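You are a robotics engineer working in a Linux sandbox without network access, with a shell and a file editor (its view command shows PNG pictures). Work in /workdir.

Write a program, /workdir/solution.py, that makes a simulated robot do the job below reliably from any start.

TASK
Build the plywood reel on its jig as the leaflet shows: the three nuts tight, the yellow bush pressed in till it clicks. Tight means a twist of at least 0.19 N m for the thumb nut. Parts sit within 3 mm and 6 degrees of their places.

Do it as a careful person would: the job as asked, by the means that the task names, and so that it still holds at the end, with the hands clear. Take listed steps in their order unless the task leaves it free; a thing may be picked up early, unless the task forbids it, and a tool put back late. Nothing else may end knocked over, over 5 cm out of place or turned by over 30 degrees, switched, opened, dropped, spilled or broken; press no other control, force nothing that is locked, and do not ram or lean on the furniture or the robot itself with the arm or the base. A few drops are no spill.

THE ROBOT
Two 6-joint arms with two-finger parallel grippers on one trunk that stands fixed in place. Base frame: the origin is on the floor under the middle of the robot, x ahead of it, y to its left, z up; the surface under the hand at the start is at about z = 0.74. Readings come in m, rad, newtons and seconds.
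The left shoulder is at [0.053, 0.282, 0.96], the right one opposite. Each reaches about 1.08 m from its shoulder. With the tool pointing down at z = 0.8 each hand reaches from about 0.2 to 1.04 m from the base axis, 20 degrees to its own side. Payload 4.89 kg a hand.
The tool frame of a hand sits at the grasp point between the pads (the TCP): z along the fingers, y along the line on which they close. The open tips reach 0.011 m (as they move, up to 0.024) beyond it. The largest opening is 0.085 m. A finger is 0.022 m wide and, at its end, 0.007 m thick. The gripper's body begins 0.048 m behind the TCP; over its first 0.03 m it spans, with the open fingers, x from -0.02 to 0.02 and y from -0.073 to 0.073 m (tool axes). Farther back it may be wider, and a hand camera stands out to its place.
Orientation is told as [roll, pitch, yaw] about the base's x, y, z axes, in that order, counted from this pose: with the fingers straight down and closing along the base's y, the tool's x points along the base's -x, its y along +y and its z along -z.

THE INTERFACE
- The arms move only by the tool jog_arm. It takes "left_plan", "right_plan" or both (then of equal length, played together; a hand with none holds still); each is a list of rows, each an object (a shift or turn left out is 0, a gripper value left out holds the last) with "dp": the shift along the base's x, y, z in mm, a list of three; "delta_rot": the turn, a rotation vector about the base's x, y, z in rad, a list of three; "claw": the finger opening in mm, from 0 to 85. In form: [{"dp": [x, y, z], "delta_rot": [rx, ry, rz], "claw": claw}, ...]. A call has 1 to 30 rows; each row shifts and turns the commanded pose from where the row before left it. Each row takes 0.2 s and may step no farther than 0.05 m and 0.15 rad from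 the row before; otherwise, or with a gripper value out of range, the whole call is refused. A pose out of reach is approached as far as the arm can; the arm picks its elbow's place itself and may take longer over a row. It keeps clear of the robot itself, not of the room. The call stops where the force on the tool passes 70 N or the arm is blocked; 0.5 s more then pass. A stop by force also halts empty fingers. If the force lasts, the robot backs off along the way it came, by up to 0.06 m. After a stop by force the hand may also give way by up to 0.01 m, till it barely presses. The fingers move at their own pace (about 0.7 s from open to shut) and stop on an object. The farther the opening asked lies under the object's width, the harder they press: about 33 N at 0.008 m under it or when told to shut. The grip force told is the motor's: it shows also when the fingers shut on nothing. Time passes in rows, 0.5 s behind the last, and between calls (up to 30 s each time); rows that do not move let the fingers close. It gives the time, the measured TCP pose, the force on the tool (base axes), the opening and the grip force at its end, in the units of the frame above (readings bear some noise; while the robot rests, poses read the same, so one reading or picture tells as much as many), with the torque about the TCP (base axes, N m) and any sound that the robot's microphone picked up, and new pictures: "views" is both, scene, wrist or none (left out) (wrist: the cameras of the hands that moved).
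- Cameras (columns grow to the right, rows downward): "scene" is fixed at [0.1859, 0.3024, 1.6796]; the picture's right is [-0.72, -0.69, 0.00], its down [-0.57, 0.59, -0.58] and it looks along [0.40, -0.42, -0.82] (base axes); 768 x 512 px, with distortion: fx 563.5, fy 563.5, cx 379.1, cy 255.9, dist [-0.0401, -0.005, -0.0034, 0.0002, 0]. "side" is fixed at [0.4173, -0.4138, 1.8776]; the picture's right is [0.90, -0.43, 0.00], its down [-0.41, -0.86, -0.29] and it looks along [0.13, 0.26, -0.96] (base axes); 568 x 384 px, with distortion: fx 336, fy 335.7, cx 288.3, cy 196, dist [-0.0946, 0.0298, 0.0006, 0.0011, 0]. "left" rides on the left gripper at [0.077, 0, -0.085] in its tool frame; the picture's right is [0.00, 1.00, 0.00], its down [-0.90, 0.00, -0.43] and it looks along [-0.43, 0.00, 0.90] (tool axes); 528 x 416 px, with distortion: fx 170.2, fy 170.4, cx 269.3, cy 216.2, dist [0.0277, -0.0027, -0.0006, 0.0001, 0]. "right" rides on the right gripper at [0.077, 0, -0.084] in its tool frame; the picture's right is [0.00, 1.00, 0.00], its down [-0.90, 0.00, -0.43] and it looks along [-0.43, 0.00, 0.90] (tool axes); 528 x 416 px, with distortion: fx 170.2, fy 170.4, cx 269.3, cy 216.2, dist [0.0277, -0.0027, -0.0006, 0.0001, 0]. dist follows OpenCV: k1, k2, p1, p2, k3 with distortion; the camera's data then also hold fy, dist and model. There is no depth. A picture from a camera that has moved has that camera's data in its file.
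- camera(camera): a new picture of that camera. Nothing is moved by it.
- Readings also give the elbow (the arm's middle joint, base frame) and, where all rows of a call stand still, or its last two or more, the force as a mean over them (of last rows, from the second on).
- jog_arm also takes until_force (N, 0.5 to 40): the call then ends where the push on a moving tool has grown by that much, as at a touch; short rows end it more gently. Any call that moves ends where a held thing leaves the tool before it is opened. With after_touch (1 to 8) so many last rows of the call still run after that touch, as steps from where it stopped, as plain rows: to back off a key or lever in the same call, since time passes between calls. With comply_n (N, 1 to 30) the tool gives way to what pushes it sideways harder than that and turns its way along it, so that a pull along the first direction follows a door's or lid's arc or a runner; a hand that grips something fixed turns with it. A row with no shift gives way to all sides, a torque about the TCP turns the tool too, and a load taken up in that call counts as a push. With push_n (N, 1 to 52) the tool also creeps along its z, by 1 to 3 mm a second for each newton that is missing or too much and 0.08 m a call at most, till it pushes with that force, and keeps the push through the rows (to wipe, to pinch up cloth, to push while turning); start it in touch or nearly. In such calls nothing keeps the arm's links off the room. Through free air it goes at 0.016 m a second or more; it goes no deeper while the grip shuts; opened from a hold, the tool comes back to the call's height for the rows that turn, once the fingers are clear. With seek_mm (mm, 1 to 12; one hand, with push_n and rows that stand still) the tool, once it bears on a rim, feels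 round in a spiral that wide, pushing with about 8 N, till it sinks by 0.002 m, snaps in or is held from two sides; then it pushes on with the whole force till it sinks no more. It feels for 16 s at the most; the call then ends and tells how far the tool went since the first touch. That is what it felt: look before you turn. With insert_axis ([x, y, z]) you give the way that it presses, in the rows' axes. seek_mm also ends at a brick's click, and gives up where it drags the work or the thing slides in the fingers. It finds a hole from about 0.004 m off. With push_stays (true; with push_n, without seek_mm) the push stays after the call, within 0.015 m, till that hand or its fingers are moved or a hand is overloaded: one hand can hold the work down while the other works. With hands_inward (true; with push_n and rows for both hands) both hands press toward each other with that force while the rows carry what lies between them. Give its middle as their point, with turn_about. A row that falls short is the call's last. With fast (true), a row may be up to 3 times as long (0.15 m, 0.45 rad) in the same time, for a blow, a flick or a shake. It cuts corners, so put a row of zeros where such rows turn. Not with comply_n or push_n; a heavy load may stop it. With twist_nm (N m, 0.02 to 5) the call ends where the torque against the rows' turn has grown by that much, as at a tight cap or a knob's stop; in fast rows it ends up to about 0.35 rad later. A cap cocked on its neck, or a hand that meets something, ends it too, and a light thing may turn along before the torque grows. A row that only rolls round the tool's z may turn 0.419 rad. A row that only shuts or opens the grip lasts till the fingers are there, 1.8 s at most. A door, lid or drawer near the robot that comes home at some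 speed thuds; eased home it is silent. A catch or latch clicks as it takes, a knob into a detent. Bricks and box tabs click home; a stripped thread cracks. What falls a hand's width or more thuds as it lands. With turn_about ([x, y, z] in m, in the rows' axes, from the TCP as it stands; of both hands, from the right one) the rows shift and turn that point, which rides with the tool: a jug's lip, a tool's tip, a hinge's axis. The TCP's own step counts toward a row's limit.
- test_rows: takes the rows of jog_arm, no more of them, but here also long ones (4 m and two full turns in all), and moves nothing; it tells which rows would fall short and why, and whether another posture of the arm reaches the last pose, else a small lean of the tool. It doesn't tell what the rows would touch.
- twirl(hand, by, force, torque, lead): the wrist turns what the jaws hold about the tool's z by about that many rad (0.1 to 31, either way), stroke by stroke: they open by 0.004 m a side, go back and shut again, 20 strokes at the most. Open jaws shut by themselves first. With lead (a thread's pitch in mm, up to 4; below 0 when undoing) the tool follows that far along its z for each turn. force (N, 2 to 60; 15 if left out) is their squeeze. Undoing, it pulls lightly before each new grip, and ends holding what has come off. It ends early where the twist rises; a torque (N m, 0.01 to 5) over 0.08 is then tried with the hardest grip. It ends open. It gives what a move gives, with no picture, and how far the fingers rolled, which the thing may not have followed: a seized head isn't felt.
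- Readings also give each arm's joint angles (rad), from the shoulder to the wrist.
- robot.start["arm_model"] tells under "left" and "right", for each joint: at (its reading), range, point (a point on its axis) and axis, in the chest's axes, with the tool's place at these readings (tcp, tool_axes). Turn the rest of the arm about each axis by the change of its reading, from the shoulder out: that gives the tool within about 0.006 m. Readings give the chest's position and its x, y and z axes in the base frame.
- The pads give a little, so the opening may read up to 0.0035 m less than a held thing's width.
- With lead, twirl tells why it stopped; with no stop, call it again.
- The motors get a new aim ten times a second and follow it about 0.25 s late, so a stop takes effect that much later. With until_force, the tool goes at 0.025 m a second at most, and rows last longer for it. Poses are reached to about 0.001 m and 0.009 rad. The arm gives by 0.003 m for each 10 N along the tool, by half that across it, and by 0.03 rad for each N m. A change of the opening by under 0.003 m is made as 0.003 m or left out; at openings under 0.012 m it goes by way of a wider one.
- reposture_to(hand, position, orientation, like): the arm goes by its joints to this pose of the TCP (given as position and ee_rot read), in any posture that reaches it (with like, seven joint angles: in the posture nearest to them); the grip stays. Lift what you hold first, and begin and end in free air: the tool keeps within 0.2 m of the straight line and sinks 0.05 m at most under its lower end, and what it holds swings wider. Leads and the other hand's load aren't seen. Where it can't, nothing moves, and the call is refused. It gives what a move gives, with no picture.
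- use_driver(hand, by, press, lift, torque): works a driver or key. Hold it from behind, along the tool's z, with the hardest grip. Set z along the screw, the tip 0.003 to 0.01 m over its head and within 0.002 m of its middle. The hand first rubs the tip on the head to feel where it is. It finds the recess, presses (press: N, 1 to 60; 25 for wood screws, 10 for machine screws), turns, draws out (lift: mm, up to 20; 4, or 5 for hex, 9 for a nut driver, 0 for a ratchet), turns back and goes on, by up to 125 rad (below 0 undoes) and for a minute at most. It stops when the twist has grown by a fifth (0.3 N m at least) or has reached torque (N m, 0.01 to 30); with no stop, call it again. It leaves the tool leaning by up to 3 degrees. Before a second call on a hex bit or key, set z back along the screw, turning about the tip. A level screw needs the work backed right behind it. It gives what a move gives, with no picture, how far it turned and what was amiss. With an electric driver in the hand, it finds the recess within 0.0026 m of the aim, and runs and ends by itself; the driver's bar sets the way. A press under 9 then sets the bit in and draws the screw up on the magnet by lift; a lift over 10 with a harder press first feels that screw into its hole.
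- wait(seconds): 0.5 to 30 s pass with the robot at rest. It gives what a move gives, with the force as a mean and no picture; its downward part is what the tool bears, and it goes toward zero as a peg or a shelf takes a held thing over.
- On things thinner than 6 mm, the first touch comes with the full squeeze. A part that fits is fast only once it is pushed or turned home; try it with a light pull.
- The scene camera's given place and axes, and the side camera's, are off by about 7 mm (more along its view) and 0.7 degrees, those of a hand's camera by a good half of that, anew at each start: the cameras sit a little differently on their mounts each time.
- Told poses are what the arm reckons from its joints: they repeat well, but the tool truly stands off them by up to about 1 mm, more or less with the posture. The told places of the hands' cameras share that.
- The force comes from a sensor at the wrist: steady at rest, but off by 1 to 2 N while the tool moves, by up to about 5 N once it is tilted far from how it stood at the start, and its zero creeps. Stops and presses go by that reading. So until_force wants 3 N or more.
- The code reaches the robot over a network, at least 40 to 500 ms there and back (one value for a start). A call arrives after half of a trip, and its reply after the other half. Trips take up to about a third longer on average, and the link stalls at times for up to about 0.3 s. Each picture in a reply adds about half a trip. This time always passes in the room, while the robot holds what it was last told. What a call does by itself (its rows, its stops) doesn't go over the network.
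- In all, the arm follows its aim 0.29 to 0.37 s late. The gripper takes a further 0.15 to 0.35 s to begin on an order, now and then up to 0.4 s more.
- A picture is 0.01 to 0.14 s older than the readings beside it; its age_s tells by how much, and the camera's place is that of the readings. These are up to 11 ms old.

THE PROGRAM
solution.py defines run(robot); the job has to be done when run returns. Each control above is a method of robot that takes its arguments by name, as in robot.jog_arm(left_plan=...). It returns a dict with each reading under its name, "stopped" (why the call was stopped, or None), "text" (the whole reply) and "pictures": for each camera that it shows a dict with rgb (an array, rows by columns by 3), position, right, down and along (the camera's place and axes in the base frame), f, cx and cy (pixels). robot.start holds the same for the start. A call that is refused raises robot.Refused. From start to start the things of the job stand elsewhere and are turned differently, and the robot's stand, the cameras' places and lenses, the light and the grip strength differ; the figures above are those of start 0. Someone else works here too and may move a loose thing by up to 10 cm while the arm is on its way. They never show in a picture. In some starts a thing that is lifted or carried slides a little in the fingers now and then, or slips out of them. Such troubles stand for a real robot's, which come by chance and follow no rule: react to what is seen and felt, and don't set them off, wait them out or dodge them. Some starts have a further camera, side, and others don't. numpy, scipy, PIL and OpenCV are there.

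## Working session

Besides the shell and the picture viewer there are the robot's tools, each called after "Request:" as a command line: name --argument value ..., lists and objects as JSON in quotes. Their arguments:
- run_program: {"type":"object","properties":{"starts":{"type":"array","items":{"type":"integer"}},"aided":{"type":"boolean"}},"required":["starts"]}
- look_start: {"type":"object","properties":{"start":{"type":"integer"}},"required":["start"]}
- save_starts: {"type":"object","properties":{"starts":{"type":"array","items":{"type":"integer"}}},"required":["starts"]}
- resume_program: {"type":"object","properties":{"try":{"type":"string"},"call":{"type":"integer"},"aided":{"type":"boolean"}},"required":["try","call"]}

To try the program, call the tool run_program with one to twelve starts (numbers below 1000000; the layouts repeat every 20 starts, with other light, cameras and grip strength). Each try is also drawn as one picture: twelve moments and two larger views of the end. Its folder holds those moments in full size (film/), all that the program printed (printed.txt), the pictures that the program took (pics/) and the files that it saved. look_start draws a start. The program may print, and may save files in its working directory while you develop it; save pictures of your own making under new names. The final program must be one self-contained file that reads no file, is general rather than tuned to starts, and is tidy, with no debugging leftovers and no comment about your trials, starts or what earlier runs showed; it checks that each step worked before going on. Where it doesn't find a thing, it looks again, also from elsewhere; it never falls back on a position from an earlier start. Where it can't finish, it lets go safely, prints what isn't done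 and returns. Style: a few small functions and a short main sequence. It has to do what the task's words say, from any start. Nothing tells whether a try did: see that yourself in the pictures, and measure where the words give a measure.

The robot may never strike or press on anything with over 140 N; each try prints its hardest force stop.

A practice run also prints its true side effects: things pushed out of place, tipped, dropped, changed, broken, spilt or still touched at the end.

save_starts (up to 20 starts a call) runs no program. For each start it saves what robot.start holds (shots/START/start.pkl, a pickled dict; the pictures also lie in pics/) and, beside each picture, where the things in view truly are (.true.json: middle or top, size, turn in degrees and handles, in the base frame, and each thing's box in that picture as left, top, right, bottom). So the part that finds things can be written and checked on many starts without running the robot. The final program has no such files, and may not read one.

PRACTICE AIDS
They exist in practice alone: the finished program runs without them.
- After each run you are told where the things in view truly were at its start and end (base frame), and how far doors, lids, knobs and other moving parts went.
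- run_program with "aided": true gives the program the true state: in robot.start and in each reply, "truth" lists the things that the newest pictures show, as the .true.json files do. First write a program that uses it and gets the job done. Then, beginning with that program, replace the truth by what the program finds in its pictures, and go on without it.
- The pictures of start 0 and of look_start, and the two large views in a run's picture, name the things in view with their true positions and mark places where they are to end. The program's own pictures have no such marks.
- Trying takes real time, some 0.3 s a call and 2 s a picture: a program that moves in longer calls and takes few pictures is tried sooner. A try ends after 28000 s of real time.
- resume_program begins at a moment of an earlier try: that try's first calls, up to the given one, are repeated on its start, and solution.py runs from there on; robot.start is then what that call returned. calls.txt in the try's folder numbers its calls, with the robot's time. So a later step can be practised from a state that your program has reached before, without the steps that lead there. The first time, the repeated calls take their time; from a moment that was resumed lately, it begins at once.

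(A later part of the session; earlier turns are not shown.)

Request:
run_program --starts '[21,22,25,27,33,35]' --aided true

```text
start 21: the program ran to its end; ended at 54 s after 24 calls; force stops 0; side effects: none; picture: runs/009_start21/film.png
truly, at the start (base frame, m): barrel stave middle [0.523, 0.295, 0.796], turned 0.0 degrees; barrel stave middle [0.523, 0.195, 0.796], turned 0.0 degrees; barrel stave middle [0.585, 0.295, 0.796], turned 0.0 degrees; barrel stave middle [0.585, 0.195, 0.796], turned 0.0 degrees; barrel stave middle [0.647, 0.295, 0.796], turned 0.0 degrees; barrel stave middle [0.647, 0.195, 0.796], turned 0.0 degrees; arbor tube middle [0.457, 0.322, 0.79], turned 95.0 degrees; upper reel flange middle [0.618, -0.342, 0.759], turned -83.0 degrees; thumb nut middle [0.744, -0.099, 0.75], turned 106.0 degrees; thumb nut middle [0.426, -0.403, 0.75], turned -2.0 degrees; thumb nut middle [0.404, -0.211, 0.75], turned 87.0 degrees; arbor bush middle [0.469, 0.19, 0.752], turned 42.0 degrees; lower reel flange middle [0.575, -0.05, 0.818], turned -90.0 degrees
truly, at the end (base frame, m): barrel stave middle [0.523, 0.295, 0.796], turned 0.0 degrees; barrel stave middle [0.523, 0.195, 0.796], turned 0.0 degrees; barrel stave middle [0.585, 0.295, 0.796], turned 0.0 degrees; barrel stave middle [0.585, 0.195, 0.796], turned 0.0 degrees; barrel stave middle [0.647, 0.295, 0.796], turned 0.0 degrees; barrel stave middle [0.647, 0.195, 0.796], turned 0.0 degrees; arbor tube middle [0.457, 0.322, 0.79], turned 95.0 degrees; upper reel flange middle [0.618, -0.342, 0.759], turned -83.0 degrees; thumb nut middle [0.744, -0.099, 0.75], turned 106.0 degrees; thumb nut middle [0.426, -0.403, 0.75], turned -2.0 degrees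; thumb nut middle [0.404, -0.211, 0.75], turned 87.0 degrees; arbor bush middle [0.469, 0.19, 0.752], turned 42.0 degrees; lower reel flange middle [0.575, -0.05, 0.818], turned -90.0 degrees
 -0.0494  0.9201] [0.005, 0.002, -0.007] None t 17.7 F [-0.5, 0.1, 0.8] 0.0853 0.0
right aim [ 0.618 -0.342  0.92 ] [0 0 0] got [ 0.6179 -0.3424  0.9198] [0.0, 0.002, 0.007] None t 20.2 F [0.1, -0.2, 0.1] 0.0853 0.1
right aim [ 0.618 -0.342  0.82 ] [0 0 0] got [ 0.6181 -0.3417  0.8202] [-0.002, 0.003, -0.002] None t 22.0 F [-0.6, -0.3, 0.6] 0.0853 0.1
right aim [ 0.744 -0.099  0.92 ] [0 0 0] got [ 0.7433 -0.0991  0.9203] [-0.003, -0.002, -0.004] None t 24.7 F [-0.8, -1.0, 0.2] 0.0853 0.0
right aim [ 0.744 -0.099  0.81 ] [0 0 0] got [ 0.7437 -0.0993  0.8095] [0.0, -0.004, 0.005] None t 26.4 F [-1.0, 0.1, 0.3] 0.0853 0.0
right aim [ 0.744 -0.099  0.95 ] [0 0 0] got [ 0.7438 -0.0989  0.9501] [0.003, 0.004, 0.0] None t 28.4 F [-0.5, -0.3, 0.4] 0.0853 0.1
right aim [ 0.5  -0.5   1.05] [0 0 0] got [ 0.5009 -0.4997  1.0494] [0.002, -0.002, -0.002] None t 31.8 F [-0.6, 0.4, 0.1] 0.0853 0.0
left aim [ 0.575 -0.05   0.99 ] [0 0 0] got [ 0.5751 -0.0497  0.9898] [0.0, -0.002, 0.0] None t 34.5 F [0.6, -0.1, 0.1] 0.0853 0.0
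left aim [ 0.525 -0.05   0.93 ] [ 0.  -0.3  0. ] got [ 0.5251 -0.0497  0.9303] [0.002, -0.302, 0.0] None t 36.3 F [-0.1, -0.6, -0.1] 0.0853 0.0
left aim [ 0.575 -0.05   0.92 ] [0 0 0] got [ 0.575  -0.0502  0.9201] [-0.001, 0.003, 0.0] None t 38.1 F [0.0, 0.1, -0.6] 0.0853 0.1
left jog {'delta_rot': [np.float64(-0.0011399977200016718), np.float64(-0.00037999993666666985), np.float64(-0.3799981000021534)]} 6 {} got [ 0.5751 -0.0503  0.9203] [-0.007, 0.0, -1.897] None t 40.5 F [0.1, -0.3, -0.5] 0.0853 0.0
left jog {'delta_rot': [np.float64(0.002519706175200698), np.float64(-0.0008523879535030858), np.float64(0.37999069003801567)]} 11 {} got [ 0.5749 -0.0504  0.9199] [0.01, -0.005, 1.904] None t 43.7 F [0.3, 0.0, -0.1] 0.0853 0.1
left jog {'delta_rot': [np.float64(-0.004212341191503096), np.float64(0.000552547999054389), np.float64(-0.37997625040572613)]} 5 {} got [ 0.5747 -0.0505  0.9202] [0.002, 0.005, 0.003] None t 45.8 F [0.4, 0.1, 0.3] 0.0853 0.0
left aim [0.585 0.245 0.95 ] [0 0 0] got [0.5855 0.2456 0.9501] [0.0, 0.005, 0.003] None t 48.3 F [0.2, -0.2, -0.6] 0.0853 0.0
left aim [0.675 0.245 0.95 ] [0 0 0] got [0.6751 0.2447 0.95  ] [-0.007, 0.003, -0.005] None t 49.9 F [0.1, 0.2, 0.1] 0.0853 0.1
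left aim [0.457 0.322 0.89 ] [0 0 0] got [0.4571 0.3217 0.8895] [0.0, -0.009, 0.005] None t 52.1 F [0.6, 0.0, -0.6] 0.0853 0.0
left aim [0.469 0.19  0.88 ] [0 0 0] got [0.4686 0.1899 0.8806] [0.003, 0.005, -0.007] None t 54.0 F [0.5, 0.1, -0.5] 0.0853 0.1

start 22: the program ran to its end; ended at 52 s after 24 calls; force stops 0; side effects: none; picture: runs/009_start22/film.png
truly, at the start (base frame, m): barrel stave middle [0.623, 0.395, 0.796], turned 0.0 degrees; barrel stave middle [0.623, 0.295, 0.796], turned 0.0 degrees; barrel stave middle [0.685, 0.395, 0.796], turned 0.0 degrees; barrel stave middle [0.685, 0.295, 0.796], turned 0.0 degrees; barrel stave middle [0.747, 0.395, 0.796], turned 0.0 degrees; barrel stave middle [0.747, 0.295, 0.796], turned 0.0 degrees; arbor tube middle [0.501, 0.133, 0.79], turned 174.0 degrees; upper reel flange middle [0.729, -0.297, 0.759], turned 176.0 degrees; thumb nut middle [0.509, -0.086, 0.75], turned -109.0 degrees; thumb nut middle [0.549, -0.307, 0.75], turned 0.0 degrees; thumb nut middle [0.625, -0.125, 0.75], turned 44.0 degrees; arbor bush middle [0.803, 0.413, 0.752], turned 12.0 degrees; lower reel flange middle [0.675, 0.05, 0.818], turned -90.0 degrees
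truly, at the end (base frame, m): barrel stave middle [0.623, 0.395, 0.796], turned 0.0 degrees; barrel stave middle [0.623, 0.295, 0.796], turned 0.0 degrees; barrel stave middle [0.685, 0.395, 0.796], turned 0.0 degrees; barrel stave middle [0.685, 0.295, 0.796], turned 0.0 degrees; barrel stave middle [0.747, 0.395, 0.796], turned 0.0 degrees; barrel stave middle [0.747, 0.295, 0.796], turned 0.0 degrees; arbor tube middle [0.501, 0.133, 0.79], turned 174.0 degrees; upper reel flange middle [0.729, -0.297, 0.759], turned 176.0 degrees; thumb nut middle [0.509, -0.086, 0.75], turned -109.0 degrees; thumb nut middle [0.549, -0.307, 0.75], turned 0.0 degrees; thumb nut middle [0.625, -0.125, 0.75], turned 44.0 degrees; arbor bush middle [0.803, 0.413, 0.752], turned 12.0 degrees; leaflet middle [0.983, 0.139, 0.873], turned -102.0 degrees; lower reel flange middle [0.675, 0.05, 0.818], turned -90.0 degrees
997264032831846)]} 5 {} got [0.6753 0.0501 0.9199] [-0.007, 0.01, -0.002] None t 16.0 F [0.3, -0.2, -0.2] 0.0852 0.1
right aim [ 0.729 -0.297  0.92 ] [0 0 0] got [ 0.7287 -0.2971  0.9203] [0.002, 0.002, 0.001] None t 18.5 F [1.1, -0.7, -0.6] 0.0852 0.0
right aim [ 0.729 -0.297  0.82 ] [0 0 0] got [ 0.7291 -0.2972  0.8198] [0.0, 0.002, 0.001] None t 20.1 F [0.8, -0.2, 0.5] 0.0852 0.0
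right aim [ 0.509 -0.086  0.92 ] [0 0 0] got [ 0.5083 -0.0855  0.9196] [-0.002, -0.004, 0.002] None t 22.6 F [-0.5, -0.3, 0.4] 0.0852 0.1
right aim [ 0.509 -0.086  0.81 ] [0 0 0] got [ 0.5093 -0.0865  0.8102] [-0.002, 0.0, -0.007] None t 24.2 F [0.5, -0.3, 1.0] 0.0852 0.1
right aim [ 0.509 -0.086  0.95 ] [0 0 0] got [ 0.5088 -0.0863  0.9502] [0.0, -0.002, 0.002] None t 25.7 F [0.5, 0.4, -0.3] 0.0852 0.1
right aim [ 0.5  -0.5   1.05] [0 0 0] got [ 0.4994 -0.4999  1.0499] [0.005, 0.003, 0.002] None t 28.6 F [0.4, 0.3, 0.4] 0.0852 0.0
left aim [0.675 0.05  0.99 ] [0 0 0] got [0.6758 0.0513 0.9904] [0.0, 0.0, 0.0] None t 31.4 F [-0.2, 0.1, 0.3] 0.0852 0.0
left aim [0.625 0.05  0.93 ] [ 0.  -0.3  0. ] got [0.6254 0.0485 0.929 ] [-0.003, -0.297, 0.0] None t 33.9 F [-0.4, -0.1, -0.7] 0.0852 0.1
left aim [0.675 0.05  0.92 ] [0 0 0] got [0.6747 0.0502 0.9204] [0.002, -0.005, 0.0] None t 36.3 F [-0.2, 0.0, -0.2] 0.0852 0.0
left jog {'delta_rot': [np.float64(0.0018999882833603294), np.float64(0.0007599994933334346), np.float64(-0.37999449001964913)]} 6 {} got [0.674  0.0507 0.9206] [0.007, 0.002, -1.899] None t 38.3 F [0.2, 0.1, 0.2] 0.0852 0.0
left jog {'delta_rot': [np.float64(-0.0027629709557184133), np.float64(0.00013801035629716786), np.float64(0.3799899300568891)]} 11 {} got [0.6742 0.0506 0.9208] [-0.007, 0.004, 1.904] None t 41.3 F [-0.2, 0.2, -0.1] 0.0852 0.2
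left jog {'delta_rot': [np.float64(0.003010813969515228), np.float64(-0.0005663551397660934), np.float64(-0.37998765011654856)]} 5 {} got [0.6742 0.0505 0.921 ] [-0.005, -0.005, -0.001] None t 43.0 F [0.1, 0.2, 0.3] 0.0852 0.0
left aim [0.685 0.345 0.95 ] [0 0 0] got [0.6842 0.3457 0.9495] [-0.002, -0.004, 0.0] None t 45.3 F [0.0, -0.3, 0.0] 0.0852 0.0
left aim [0.775 0.345 0.95 ] [0 0 0] got [0.7755 0.344  0.9497] [0.005, 0.007, 0.0] None t 46.7 F [-0.4, 0.3, 0.5] 0.0852 0.0
left aim [0.501 0.133 0.89 ] [0 0 0] got [0.5011 0.1334 0.8896] [-0.002, -0.002, 0.0] None t 49.3 F [0.3, 0.4, 0.4] 0.0852 0.1
left aim [0.803 0.413 0.88 ] [0 0 0] got [0.8027 0.4141 0.8799] [-0.004, 0.0, 0.0] None t 52.0 F [-0.4, -0.3, 0.5] 0.0852 0.1

start 25: the program ran to its end; ended at 51 s after 24 calls; force stops 0; side effects: none; picture: runs/009_start25/film.png
truly, at the start (base frame, m): barrel stave middle [0.673, 0.295, 0.796], turned 0.0 degrees; barrel stave middle [0.673, 0.195, 0.796], turned 0.0 degrees; barrel stave middle [0.735, 0.295, 0.796], turned 0.0 degrees; barrel stave middle [0.735, 0.195, 0.796], turned 0.0 degrees; barrel stave middle [0.797, 0.295, 0.796], turned 0.0 degrees; barrel stave middle [0.797, 0.195, 0.796], turned 0.0 degrees; arbor tube middle [0.554, -0.06, 0.79], turned 21.0 degrees; upper reel flange middle [0.744, -0.324, 0.759], turned 4.0 degrees; thumb nut middle [0.565, -0.262, 0.75], turned -56.0 degrees; thumb nut middle [0.561, -0.175, 0.75], turned 139.0 degrees; thumb nut middle [0.562, -0.468, 0.75], turned 77.0 degrees; arbor bush middle [0.722, 0.418, 0.752], turned 11.0 degrees; lower reel flange middle [0.725, -0.05, 0.818], turned -90.0 degrees
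truly, at the end (base frame, m): barrel stave middle [0.673, 0.295, 0.796], turned 0.0 degrees; barrel stave middle [0.673, 0.195, 0.796], turned 0.0 degrees; barrel stave middle [0.735, 0.295, 0.796], turned 0.0 degrees; barrel stave middle [0.735, 0.195, 0.796], turned 0.0 degrees; barrel stave middle [0.797, 0.295, 0.796], turned 0.0 degrees; barrel stave middle [0.797, 0.195, 0.796], turned 0.0 degrees; arbor tube middle [0.554, -0.06, 0.79], turned 21.0 degrees; upper reel flange middle [0.744, -0.324, 0.759], turned 4.0 degrees; thumb nut middle [0.565, -0.262, 0.75], turned -56.0 degrees; thumb nut middle [0.561, -0.175, 0.75], turned 139.0 degrees; thumb nut middle [0.562, -0.468, 0.75], turned 77.0 degrees; arbor bush middle [0.722, 0.418, 0.752], turned 11.0 degrees
7252 -0.0504  0.9195] [0.002, 0.005, -0.002] None t 16.3 F [0.6, -0.3, -0.2] 0.0851 0.0
right aim [ 0.744 -0.324  0.92 ] [0 0 0] got [ 0.7436 -0.3242  0.92  ] [-0.002, 0.002, 0.0] None t 18.6 F [0.1, -0.2, 0.1] 0.0851 0.0
right aim [ 0.744 -0.324  0.82 ] [0 0 0] got [ 0.7439 -0.3233  0.8203] [-0.002, -0.005, 0.0] None t 20.3 F [0.4, 0.0, 0.3] 0.0851 0.0
right aim [ 0.565 -0.262  0.92 ] [0 0 0] got [ 0.5646 -0.2623  0.9196] [0.005, -0.005, 0.0] None t 22.3 F [0.8, 0.0, 0.1] 0.0851 0.1
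right aim [ 0.565 -0.262  0.81 ] [0 0 0] got [ 0.5656 -0.2618  0.8105] [-0.005, 0.007, 0.0] None t 23.9 F [0.1, -0.3, 0.2] 0.0851 0.0
right aim [ 0.565 -0.262  0.95 ] [0 0 0] got [ 0.5643 -0.2619  0.9499] [0.005, 0.003, 0.0] None t 25.5 F [0.2, -0.2, -0.1] 0.0851 0.1
right aim [ 0.5  -0.5   1.05] [0 0 0] got [ 0.5002 -0.5006  1.05  ] [0.0, -0.002, 0.0] None t 27.7 F [-0.1, 0.5, 0.1] 0.0851 0.1
left aim [ 0.725 -0.05   0.99 ] [0 0 0] got [ 0.7252 -0.0504  0.9898] [0.003, 0.002, 0.002] None t 30.1 F [0.2, 0.4, 0.1] 0.0851 0.0
left aim [ 0.675 -0.05   0.93 ] [ 0.  -0.3  0. ] got [ 0.6746 -0.0492  0.9307] [-0.003, -0.304, 0.002] None t 31.8 F [0.9, 1.0, 0.5] 0.0851 0.1
left aim [ 0.725 -0.05   0.92 ] [0 0 0] got [ 0.7253 -0.051   0.9194] [0.005, -0.001, 0.0] None t 33.4 F [-0.4, 0.2, -0.3] 0.0851 0.0
left jog {'delta_rot': [np.float64(0.00037999518667735727), np.float64(0.0018999920833432289), np.float64(-0.3799950600122866)]} 6 {} got [ 0.7251 -0.0509  0.9195] [-0.005, 0.005, -1.904] None t 35.5 F [-0.1, 0.7, -0.3] 0.0851 0.1
left jog {'delta_rot': [np.float64(0.0011740645401719042), np.float64(-0.0024169033990933475), np.float64(0.37999050007916635)]} 11 {} got [ 0.7253 -0.051   0.9195] [0.007, -0.002, 1.895] None t 38.5 F [0.2, 0.3, 0.1] 0.0851 0.0
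left jog {'delta_rot': [np.float64(-0.0027635008919333183), np.float64(-0.00012695739786458177), np.float64(-0.37998993005688897)]} 5 {} got [ 0.7254 -0.0511  0.9196] [-0.002, 0.003, -0.004] None t 40.4 F [-0.1, 0.5, 0.0] 0.0851 0.0
left aim [0.735 0.245 0.95 ] [0 0 0] got [0.7352 0.2453 0.9497] [-0.004, 0.003, 0.0] None t 42.8 F [0.1, -0.5, 0.0] 0.0851 0.0
left aim [0.825 0.245 0.95 ] [0 0 0] got [0.8256 0.2449 0.9488] [0.002, 0.001, 0.0] None t 44.3 F [-0.3, 0.3, -0.2] 0.0851 0.0
left aim [ 0.554 -0.06   0.89 ] [0 0 0] got [ 0.5531 -0.0598  0.8912] [0.002, -0.001, 0.0] None t 47.2 F [0.1, 0.8, 0.4] 0.0851 0.0
left aim [0.722 0.418 0.88 ] [0 0 0] got [0.7229 0.4181 0.8796] [0.0, 0.001, 0.0] None t 50.4 F [0.1, -0.1, 0.0] 0.0851 0.0

start 27: the program ran to its end; ended at 49 s after 24 calls; force stops 0; side effects: none; picture: runs/009_start27/film.png
truly, at the start (base frame, m): barrel stave middle [0.623, 0.195, 0.796], turned 0.0 degrees; barrel stave middle [0.623, 0.095, 0.796], turned 0.0 degrees; barrel stave middle [0.685, 0.195, 0.796], turned 0.0 degrees; barrel stave middle [0.685, 0.095, 0.796], turned 0.0 degrees; barrel stave middle [0.747, 0.195, 0.796], turned 0.0 degrees; barrel stave middle [0.747, 0.095, 0.796], turned 0.0 degrees; arbor tube middle [0.54, 0.083, 0.79], turned -178.0 degrees; upper reel flange middle [0.8, -0.56, 0.759], turned 159.0 degrees; thumb nut middle [0.76, -0.305, 0.75], turned -166.0 degrees; thumb nut middle [0.599, -0.448, 0.75], turned 9.0 degrees; thumb nut middle [0.554, -0.5, 0.75], turned -31.0 degrees; arbor bush middle [0.906, 0.173, 0.752], turned -18.0 degrees; lower reel flange middle [0.675, -0.15, 0.818], turned -90.0 degrees; leaflet middle [0.922, -0.14, 0.873], turned -93.0 degrees
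truly, at the end (base frame, m): barrel stave middle [0.623, 0.195, 0.796], turned 0.0 degrees; barrel stave middle [0.623, 0.095, 0.796], turned 0.0 degrees; barrel stave middle [0.685, 0.195, 0.796], turned 0.0 degrees; barrel stave middle [0.685, 0.095, 0.796], turned 0.0 degrees; barrel stave middle [0.747, 0.195, 0.796], turned 0.0 degrees; barrel stave middle [0.747, 0.095, 0.796], turned 0.0 degrees; arbor tube middle [0.54, 0.083, 0.79], turned -178.0 degrees; upper reel flange middle [0.8, -0.56, 0.759], turned 159.0 degrees; thumb nut middle [0.76, -0.305, 0.75], turned -166.0 degrees; thumb nut middle [0.599, -0.448, 0.75], turned 9.0 degrees; thumb nut middle [0.554, -0.5, 0.75], turned -31.0 degrees; arbor bush middle [0.906, 0.173, 0.752], turned -18.0 degrees; leaflet middle [0.922, -0.14, 0.873], turned -93.0 degrees; lower reel flange middle [0.675, -0.15, 0.818], turned -90.0 degrees
0098958)]} 5 {} got [ 0.6756 -0.1505  0.9192] [0.0, 0.007, -0.003] None t 15.3 F [-0.7, -0.7, -0.1] 0.0851 0.0
right aim [ 0.8  -0.56  0.92] [0 0 0] got [ 0.7995 -0.5601  0.92  ] [0.0, 0.0, 0.0] None t 18.0 F [-0.8, -0.1, -0.5] 0.0851 0.1
right aim [ 0.8  -0.56  0.82] [0 0 0] got [ 0.7993 -0.5596  0.8204] [0.0, 0.0, 0.0] None t 19.6 F [-0.5, -0.5, 0.2] 0.0851 0.0
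right aim [ 0.76  -0.305  0.92 ] [0 0 0] got [ 0.7609 -0.3046  0.9197] [-0.004, -0.002, 0.0] None t 21.8 F [-0.4, -0.5, -0.3] 0.0851 0.1
right aim [ 0.76  -0.305  0.81 ] [0 0 0] got [ 0.76   -0.3048  0.8105] [0.007, -0.002, 0.0] None t 23.4 F [-0.3, -0.3, 0.2] 0.0851 0.0
right aim [ 0.76  -0.305  0.95 ] [0 0 0] got [ 0.7603 -0.3047  0.9494] [0.0, 0.0, 0.0] None t 24.9 F [-0.1, -0.4, -0.2] 0.0851 0.0
right aim [ 0.5  -0.5   1.05] [0 0 0] got [ 0.4998 -0.5005  1.0498] [0.002, -0.002, 0.0] None t 27.5 F [-0.3, -0.3, 0.1] 0.0851 0.0
left aim [ 0.675 -0.15   0.99 ] [0 0 0] got [ 0.6739 -0.1498  0.9901] [0.0, 0.0, 0.0] None t 30.2 F [-0.2, 0.9, -0.1] 0.0851 0.0
left aim [ 0.625 -0.15   0.93 ] [ 0.  -0.3  0. ] got [ 0.6257 -0.1503  0.9311] [-0.002, -0.302, 0.0] None t 31.8 F [-0.7, 0.6, 1.0] 0.0851 0.0
left aim [ 0.675 -0.15   0.92 ] [0 0 0] got [ 0.675  -0.15    0.9193] [0.001, 0.002, -0.003] None t 33.4 F [0.0, -0.2, -0.4] 0.0851 0.1
left jog {'delta_rot': [np.float64(-0.0007588556952402737), np.float64(0.00038227822058824396), np.float64(-0.3799990500006491)]} 6 {} got [ 0.6751 -0.1501  0.9196] [0.002, 0.0, -1.897] None t 35.4 F [0.0, -0.5, -0.3] 0.0851 0.1
left jog {'delta_rot': [np.float64(-0.0007199214494575044), np.float64(0.00024354124184228703), np.float64(0.37999924000025326)]} 11 {} got [ 0.675  -0.1503  0.9196] [-0.004, 0.0, 1.902] None t 38.4 F [0.1, -0.3, -0.1] 0.0851 0.1
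left jog {'delta_rot': [np.float64(0.0014373866238673453), np.float64(0.0004942745911132681), np.float64(-0.3799969600040533)]} 5 {} got [ 0.6749 -0.1503  0.9198] [0.003, 0.0, -0.003] None t 40.2 F [0.4, -0.4, -0.3] 0.0851 0.0
left aim [0.685 0.145 0.95 ] [0 0 0] got [0.6847 0.1456 0.9495] [0.001, -0.002, 0.0] None t 42.5 F [0.2, -0.4, -0.4] 0.0851 0.0
left aim [0.775 0.145 0.95 ] [0 0 0] got [0.7758 0.1447 0.9501] [0.0, 0.0, 0.0] None t 43.9 F [0.0, -0.5, -0.2] 0.0851 0.1
left aim [0.54  0.083 0.89 ] [0 0 0] got [0.5394 0.0828 0.8907] [0.0, -0.003, 0.002] None t 46.1 F [0.8, -0.2, -0.3] 0.0851 0.0
left aim [0.906 0.173 0.88 ] [0 0 0] got [0.9058 0.1736 0.8797] [0.0, 0.002, 0.0] None t 48.8 F [-0.7, -0.3, -0.2] 0.0851 0.0

start 33: the program ran to its end; ended at 50 s after 24 calls; force stops 0; side effects: none; picture: runs/009_start33/film.png
truly, at the start (base frame, m): barrel stave middle [0.573, 0.295, 0.796], turned 0.0 degrees; barrel stave middle [0.573, 0.195, 0.796], turned 0.0 degrees; barrel stave middle [0.635, 0.295, 0.796], turned 0.0 degrees; barrel stave middle [0.635, 0.195, 0.796], turned 0.0 degrees; barrel stave middle [0.697, 0.295, 0.796], turned 0.0 degrees; barrel stave middle [0.697, 0.195, 0.796], turned 0.0 degrees; arbor tube middle [0.58, 0.114, 0.79], turned -54.0 degrees; upper reel flange middle [0.785, -0.421, 0.759], turned 177.0 degrees; thumb nut middle [0.461, -0.036, 0.75], turned 13.0 degrees; thumb nut middle [0.549, -0.231, 0.75], turned 129.0 degrees; thumb nut middle [0.601, -0.202, 0.751], turned 90.0 degrees; arbor bush middle [0.493, 0.227, 0.752], turned -170.0 degrees; lower reel flange middle [0.625, -0.05, 0.818], turned -90.0 degrees
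truly, at the end (base frame, m): barrel stave middle [0.573, 0.295, 0.796], turned 0.0 degrees; barrel stave middle [0.573, 0.195, 0.796], turned 0.0 degrees; barrel stave middle [0.635, 0.295, 0.796], turned 0.0 degrees; barrel stave middle [0.635, 0.195, 0.796], turned 0.0 degrees; barrel stave middle [0.697, 0.295, 0.796], turned 0.0 degrees; barrel stave middle [0.697, 0.195, 0.796], turned 0.0 degrees; arbor tube middle [0.58, 0.114, 0.79], turned -54.0 degrees; upper reel flange middle [0.785, -0.421, 0.759], turned 177.0 degrees; thumb nut middle [0.461, -0.036, 0.75], turned 13.0 degrees; thumb nut middle [0.549, -0.231, 0.75], turned 129.0 degrees; thumb nut middle [0.601, -0.202, 0.751], turned 90.0 degrees; arbor bush middle [0.493, 0.227, 0.752], turned -170.0 degrees; lower reel flange middle [0.625, -0.05, 0.818], turned -90.0 degrees
-0.3799616212667764)]} 5 {} got [ 0.6245 -0.0494  0.9202] [0.005, 0.009, 0.003] None t 16.0 F [0.6, -0.3, -0.2] 0.0851 0.0
right aim [ 0.785 -0.421  0.92 ] [0 0 0] got [ 0.7848 -0.422   0.9202] [0.002, 0.002, -0.005] None t 18.8 F [-0.2, -0.1, -0.1] 0.0851 0.1
right aim [ 0.785 -0.421  0.82 ] [0 0 0] got [ 0.7853 -0.4209  0.8202] [-0.009, -0.005, 0.005] None t 20.4 F [0.3, -0.6, 0.2] 0.0851 0.0
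right aim [ 0.461 -0.036  0.92 ] [0 0 0] got [ 0.4613 -0.0358  0.9194] [0.004, 0.003, -0.005] None t 23.8 F [0.8, -0.9, -0.1] 0.0851 0.1
right aim [ 0.461 -0.036  0.81 ] [0 0 0] got [ 0.4611 -0.0366  0.8105] [0.001, -0.002, 0.002] None t 25.3 F [0.4, -0.1, 0.3] 0.0851 0.1
right aim [ 0.461 -0.036  0.95 ] [0 0 0] got [ 0.4611 -0.0353  0.9504] [-0.002, 0.0, 0.002] None t 27.1 F [0.6, -0.2, -0.4] 0.0851 0.1
right aim [ 0.5  -0.5   1.05] [0 0 0] got [ 0.4997 -0.4998  1.0493] [0.002, 0.002, 0.002] None t 30.3 F [0.4, -0.2, -0.4] 0.0851 0.1
left aim [ 0.625 -0.05   0.99 ] [0 0 0] got [ 0.6242 -0.0507  0.9894] [0.0, 0.0, -0.002] None t 32.8 F [0.1, 0.0, -0.2] 0.0851 0.0
left aim [ 0.575 -0.05   0.93 ] [ 0.  -0.3  0. ] got [ 0.5754 -0.0493  0.9306] [-0.002, -0.3, 0.005] None t 34.4 F [0.0, -0.5, 0.0] 0.0851 0.0
left aim [ 0.625 -0.05   0.92 ] [0 0 0] got [ 0.625  -0.0503  0.9201] [0.002, 0.002, -0.002] None t 36.0 F [0.0, 0.1, -0.4] 0.0851 0.0
left jog {'delta_rot': [np.float64(-0.0007584764553661802), np.float64(0.0007615179682682941), np.float64(-0.3799984800020267)]} 6 {} got [ 0.625  -0.0504  0.9201] [0.0, 0.0, -1.901] None t 38.0 F [-0.1, -0.1, -0.3] 0.0851 0.1
left jog {'delta_rot': [np.float64(-0.0), np.float64(-0.0), np.float64(0.38)]} 11 {} got [ 0.6249 -0.0505  0.9201] [-0.002, -0.004, 1.899] None t 41.0 F [-0.6, 0.1, -0.1] 0.0851 0.1
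left jog {'delta_rot': [np.float64(0.00022947369390031164), np.float64(0.0016838406961554849), np.float64(-0.3799962000103867)]} 5 {} got [ 0.6248 -0.0506  0.9203] [0.003, 0.002, 0.0] None t 42.8 F [0.2, 0.3, -0.6] 0.0851 0.1
left aim [0.635 0.245 0.95 ] [0 0 0] got [0.6357 0.2455 0.9495] [0.002, 0.002, 0.0] None t 45.1 F [-0.5, -0.3, -0.3] 0.0851 0.0
left aim [0.725 0.245 0.95 ] [0 0 0] got [0.7246 0.2446 0.9498] [-0.005, -0.002, 0.0] None t 46.5 F [-0.5, 0.0, -0.5] 0.0851 0.1
left aim [0.58  0.114 0.89 ] [0 0 0] got [0.5805 0.114  0.8896] [0.005, 0.002, 0.002] None t 48.7 F [0.0, 0.1, -0.4] 0.0851 0.0
left aim [0.493 0.227 0.88 ] [0 0 0] got [0.4924 0.2267 0.8801] [-0.004, -0.004, 0.001] None t 50.3 F [-0.2, -0.2, -0.3] 0.0851 0.0

start 35: the program ran to its end; ended at 55 s after 24 calls; force stops 0; side effects: none; picture: runs/009_start35/film.png
truly, at the start (base frame, m): barrel stave middle [0.723, 0.295, 0.796], turned 0.0 degrees; barrel stave middle [0.723, 0.195, 0.796], turned 0.0 degrees; barrel stave middle [0.785, 0.295, 0.796], turned 0.0 degrees; barrel stave middle [0.785, 0.195, 0.796], turned 0.0 degrees; barrel stave middle [0.847, 0.295, 0.796], turned 0.0 degrees; barrel stave middle [0.847, 0.195, 0.796], turned 0.0 degrees; arbor tube middle [0.791, 0.107, 0.79], turned -66.0 degrees; upper reel flange middle [0.841, -0.334, 0.759], turned -171.0 degrees; thumb nut middle [0.6, -0.085, 0.75], turned -176.0 degrees; thumb nut middle [0.637, -0.273, 0.75], turned 64.0 degrees; thumb nut middle [0.657, -0.359, 0.75], turned 10.0 degrees; arbor bush middle [0.637, 0.343, 0.752], turned 178.0 degrees; lower reel flange middle [0.775, -0.05, 0.818], turned -90.0 degrees
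truly, at the end (base frame, m): barrel stave middle [0.723, 0.295, 0.796], turned 0.0 degrees; barrel stave middle [0.723, 0.195, 0.796], turned 0.0 degrees; barrel stave middle [0.785, 0.295, 0.796], turned 0.0 degrees; barrel stave middle [0.785, 0.195, 0.796], turned 0.0 degrees; barrel stave middle [0.847, 0.295, 0.796], turned 0.0 degrees; barrel stave middle [0.847, 0.195, 0.796], turned 0.0 degrees; arbor tube middle [0.791, 0.107, 0.79], turned -66.0 degrees; upper reel flange middle [0.841, -0.334, 0.759], turned -171.0 degrees; thumb nut middle [0.6, -0.085, 0.75], turned -176.0 degrees; thumb nut middle [0.637, -0.273, 0.75], turned 64.0 degrees; thumb nut middle [0.657, -0.359, 0.75], turned 10.0 degrees; arbor bush middle [0.637, 0.343, 0.752], turned 178.0 degrees; lower reel flange middle [0.775, -0.05, 0.818], turned -90.0 degrees
4, -0.005, -0.004] None t 17.3 F [0.4, 0.4, -0.2] 0.0853 0.0
right aim [ 0.841 -0.334  0.92 ] [0 0 0] got [ 0.8409 -0.3337  0.9202] [0.002, 0.002, 0.002] None t 19.9 F [0.2, -0.1, -0.4] 0.0853 0.0
right aim [ 0.841 -0.334  0.82 ] [0 0 0] got [ 0.8408 -0.3343  0.8195] [-0.002, -0.004, 0.002] None t 21.9 F [0.3, -0.3, 0.8] 0.0853 0.0
right aim [ 0.6   -0.085  0.92 ] [0 0 0] got [ 0.5995 -0.0853  0.9209] [-0.002, -0.004, 0.0] None t 24.9 F [0.7, -0.3, -0.7] 0.0853 0.0
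right aim [ 0.6   -0.085  0.81 ] [0 0 0] got [ 0.6003 -0.0854  0.8097] [-0.002, 0.003, 0.002] None t 26.6 F [-0.4, 0.2, 0.1] 0.0853 0.2
right aim [ 0.6   -0.085  0.95 ] [0 0 0] got [ 0.5998 -0.0851  0.95  ] [0.0, 0.003, 0.002] None t 28.5 F [0.2, 0.1, -1.1] 0.0853 0.1
right aim [ 0.5  -0.5   1.05] [0 0 0] got [ 0.4996 -0.4991  1.0505] [0.007, -0.002, -0.007] None t 31.6 F [0.3, 0.3, -0.1] 0.0853 0.0
left aim [ 0.775 -0.05   0.99 ] [0 0 0] got [ 0.7748 -0.0496  0.9902] [0.0, -0.002, 0.0] None t 34.4 F [-1.4, 0.5, -0.4] 0.0853 0.1
left aim [ 0.725 -0.05   0.93 ] [ 0.  -0.3  0. ] got [ 0.7251 -0.0498  0.93  ] [0.003, -0.298, -0.002] None t 36.3 F [-1.1, -1.1, -1.2] 0.0853 0.0
left aim [ 0.775 -0.05   0.92 ] [0 0 0] got [ 0.7747 -0.0507  0.9203] [-0.004, 0.002, 0.003] None t 38.2 F [-0.8, 0.4, -0.3] 0.0853 0.0
left jog {'delta_rot': [np.float64(-0.0007554300123777684), np.float64(-0.0015222690835133472), np.float64(-0.3799962000103866)]} 6 {} got [ 0.7747 -0.0505  0.92  ] [0.002, -0.005, -1.897] None t 40.4 F [-0.4, 0.4, -0.4] 0.0853 0.0
left jog {'delta_rot': [np.float64(-0.00011107169353752474), np.float64(0.0020433349665848507), np.float64(0.37999449001964913)]} 11 {} got [ 0.7752 -0.0504  0.92  ] [0.0, 0.009, 1.904] None t 43.6 F [-0.5, -0.2, 0.1] 0.0853 0.0
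left jog {'delta_rot': [np.float64(0.0011185717233000228), np.float64(-0.0032318541892301187), np.float64(-0.37998461010388224)]} 5 {} got [ 0.775  -0.0502  0.9198] [-0.009, -0.005, 0.002] None t 45.7 F [-0.6, -0.2, -0.5] 0.0853 0.0
left aim [0.785 0.245 0.95 ] [0 0 0] got [0.7846 0.2449 0.9503] [-0.002, -0.003, 0.005] None t 48.3 F [-0.8, -0.5, 0.6] 0.0853 0.1
left aim [0.875 0.245 0.95 ] [0 0 0] got [0.8754 0.2444 0.9495] [0.005, 0.001, -0.006] None t 50.0 F [-0.5, 0.6, -0.3] 0.0853 0.1
left aim [0.791 0.107 0.89 ] [0 0 0] got [0.7905 0.1074 0.8904] [0.0, 0.0, 0.004] None t 52.2 F [-0.5, 1.0, -0.3] 0.0853 0.1
left aim [0.637 0.343 0.88 ] [0 0 0] got [0.6365 0.3432 0.8801] [-0.002, 0.001, -0.005] None t 54.8 F [-0.5, -0.1, -0.6] 0.0853 0.0
```

```bash
cd /workdir; ls -la --time-style=full-iso runs/*/log.pkl | tail -6
```

```text
-rw-r--r-- 1 agent agent 12601410 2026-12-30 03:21:50.716673594 +0000 runs/009_start21/log.pkl
-rw-r--r-- 1 agent agent 12601797 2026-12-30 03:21:51.148673575 +0000 runs/009_start22/log.pkl
-rw-r--r-- 1 agent agent 12600986 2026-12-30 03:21:49.736673638 +0000 runs/009_start25/log.pkl
-rw-r--r-- 1 agent agent 12601756 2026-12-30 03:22:08.784672783 +0000 runs/009_start27/log.pkl
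-rw-r--r-- 1 agent agent 12601445 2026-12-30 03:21:50.492673604 +0000 runs/009_start33/log.pkl
-rw-r--r-- 1 agent agent 12601532 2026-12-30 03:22:10.628672700 +0000 runs/009_start35/log.pkl
```

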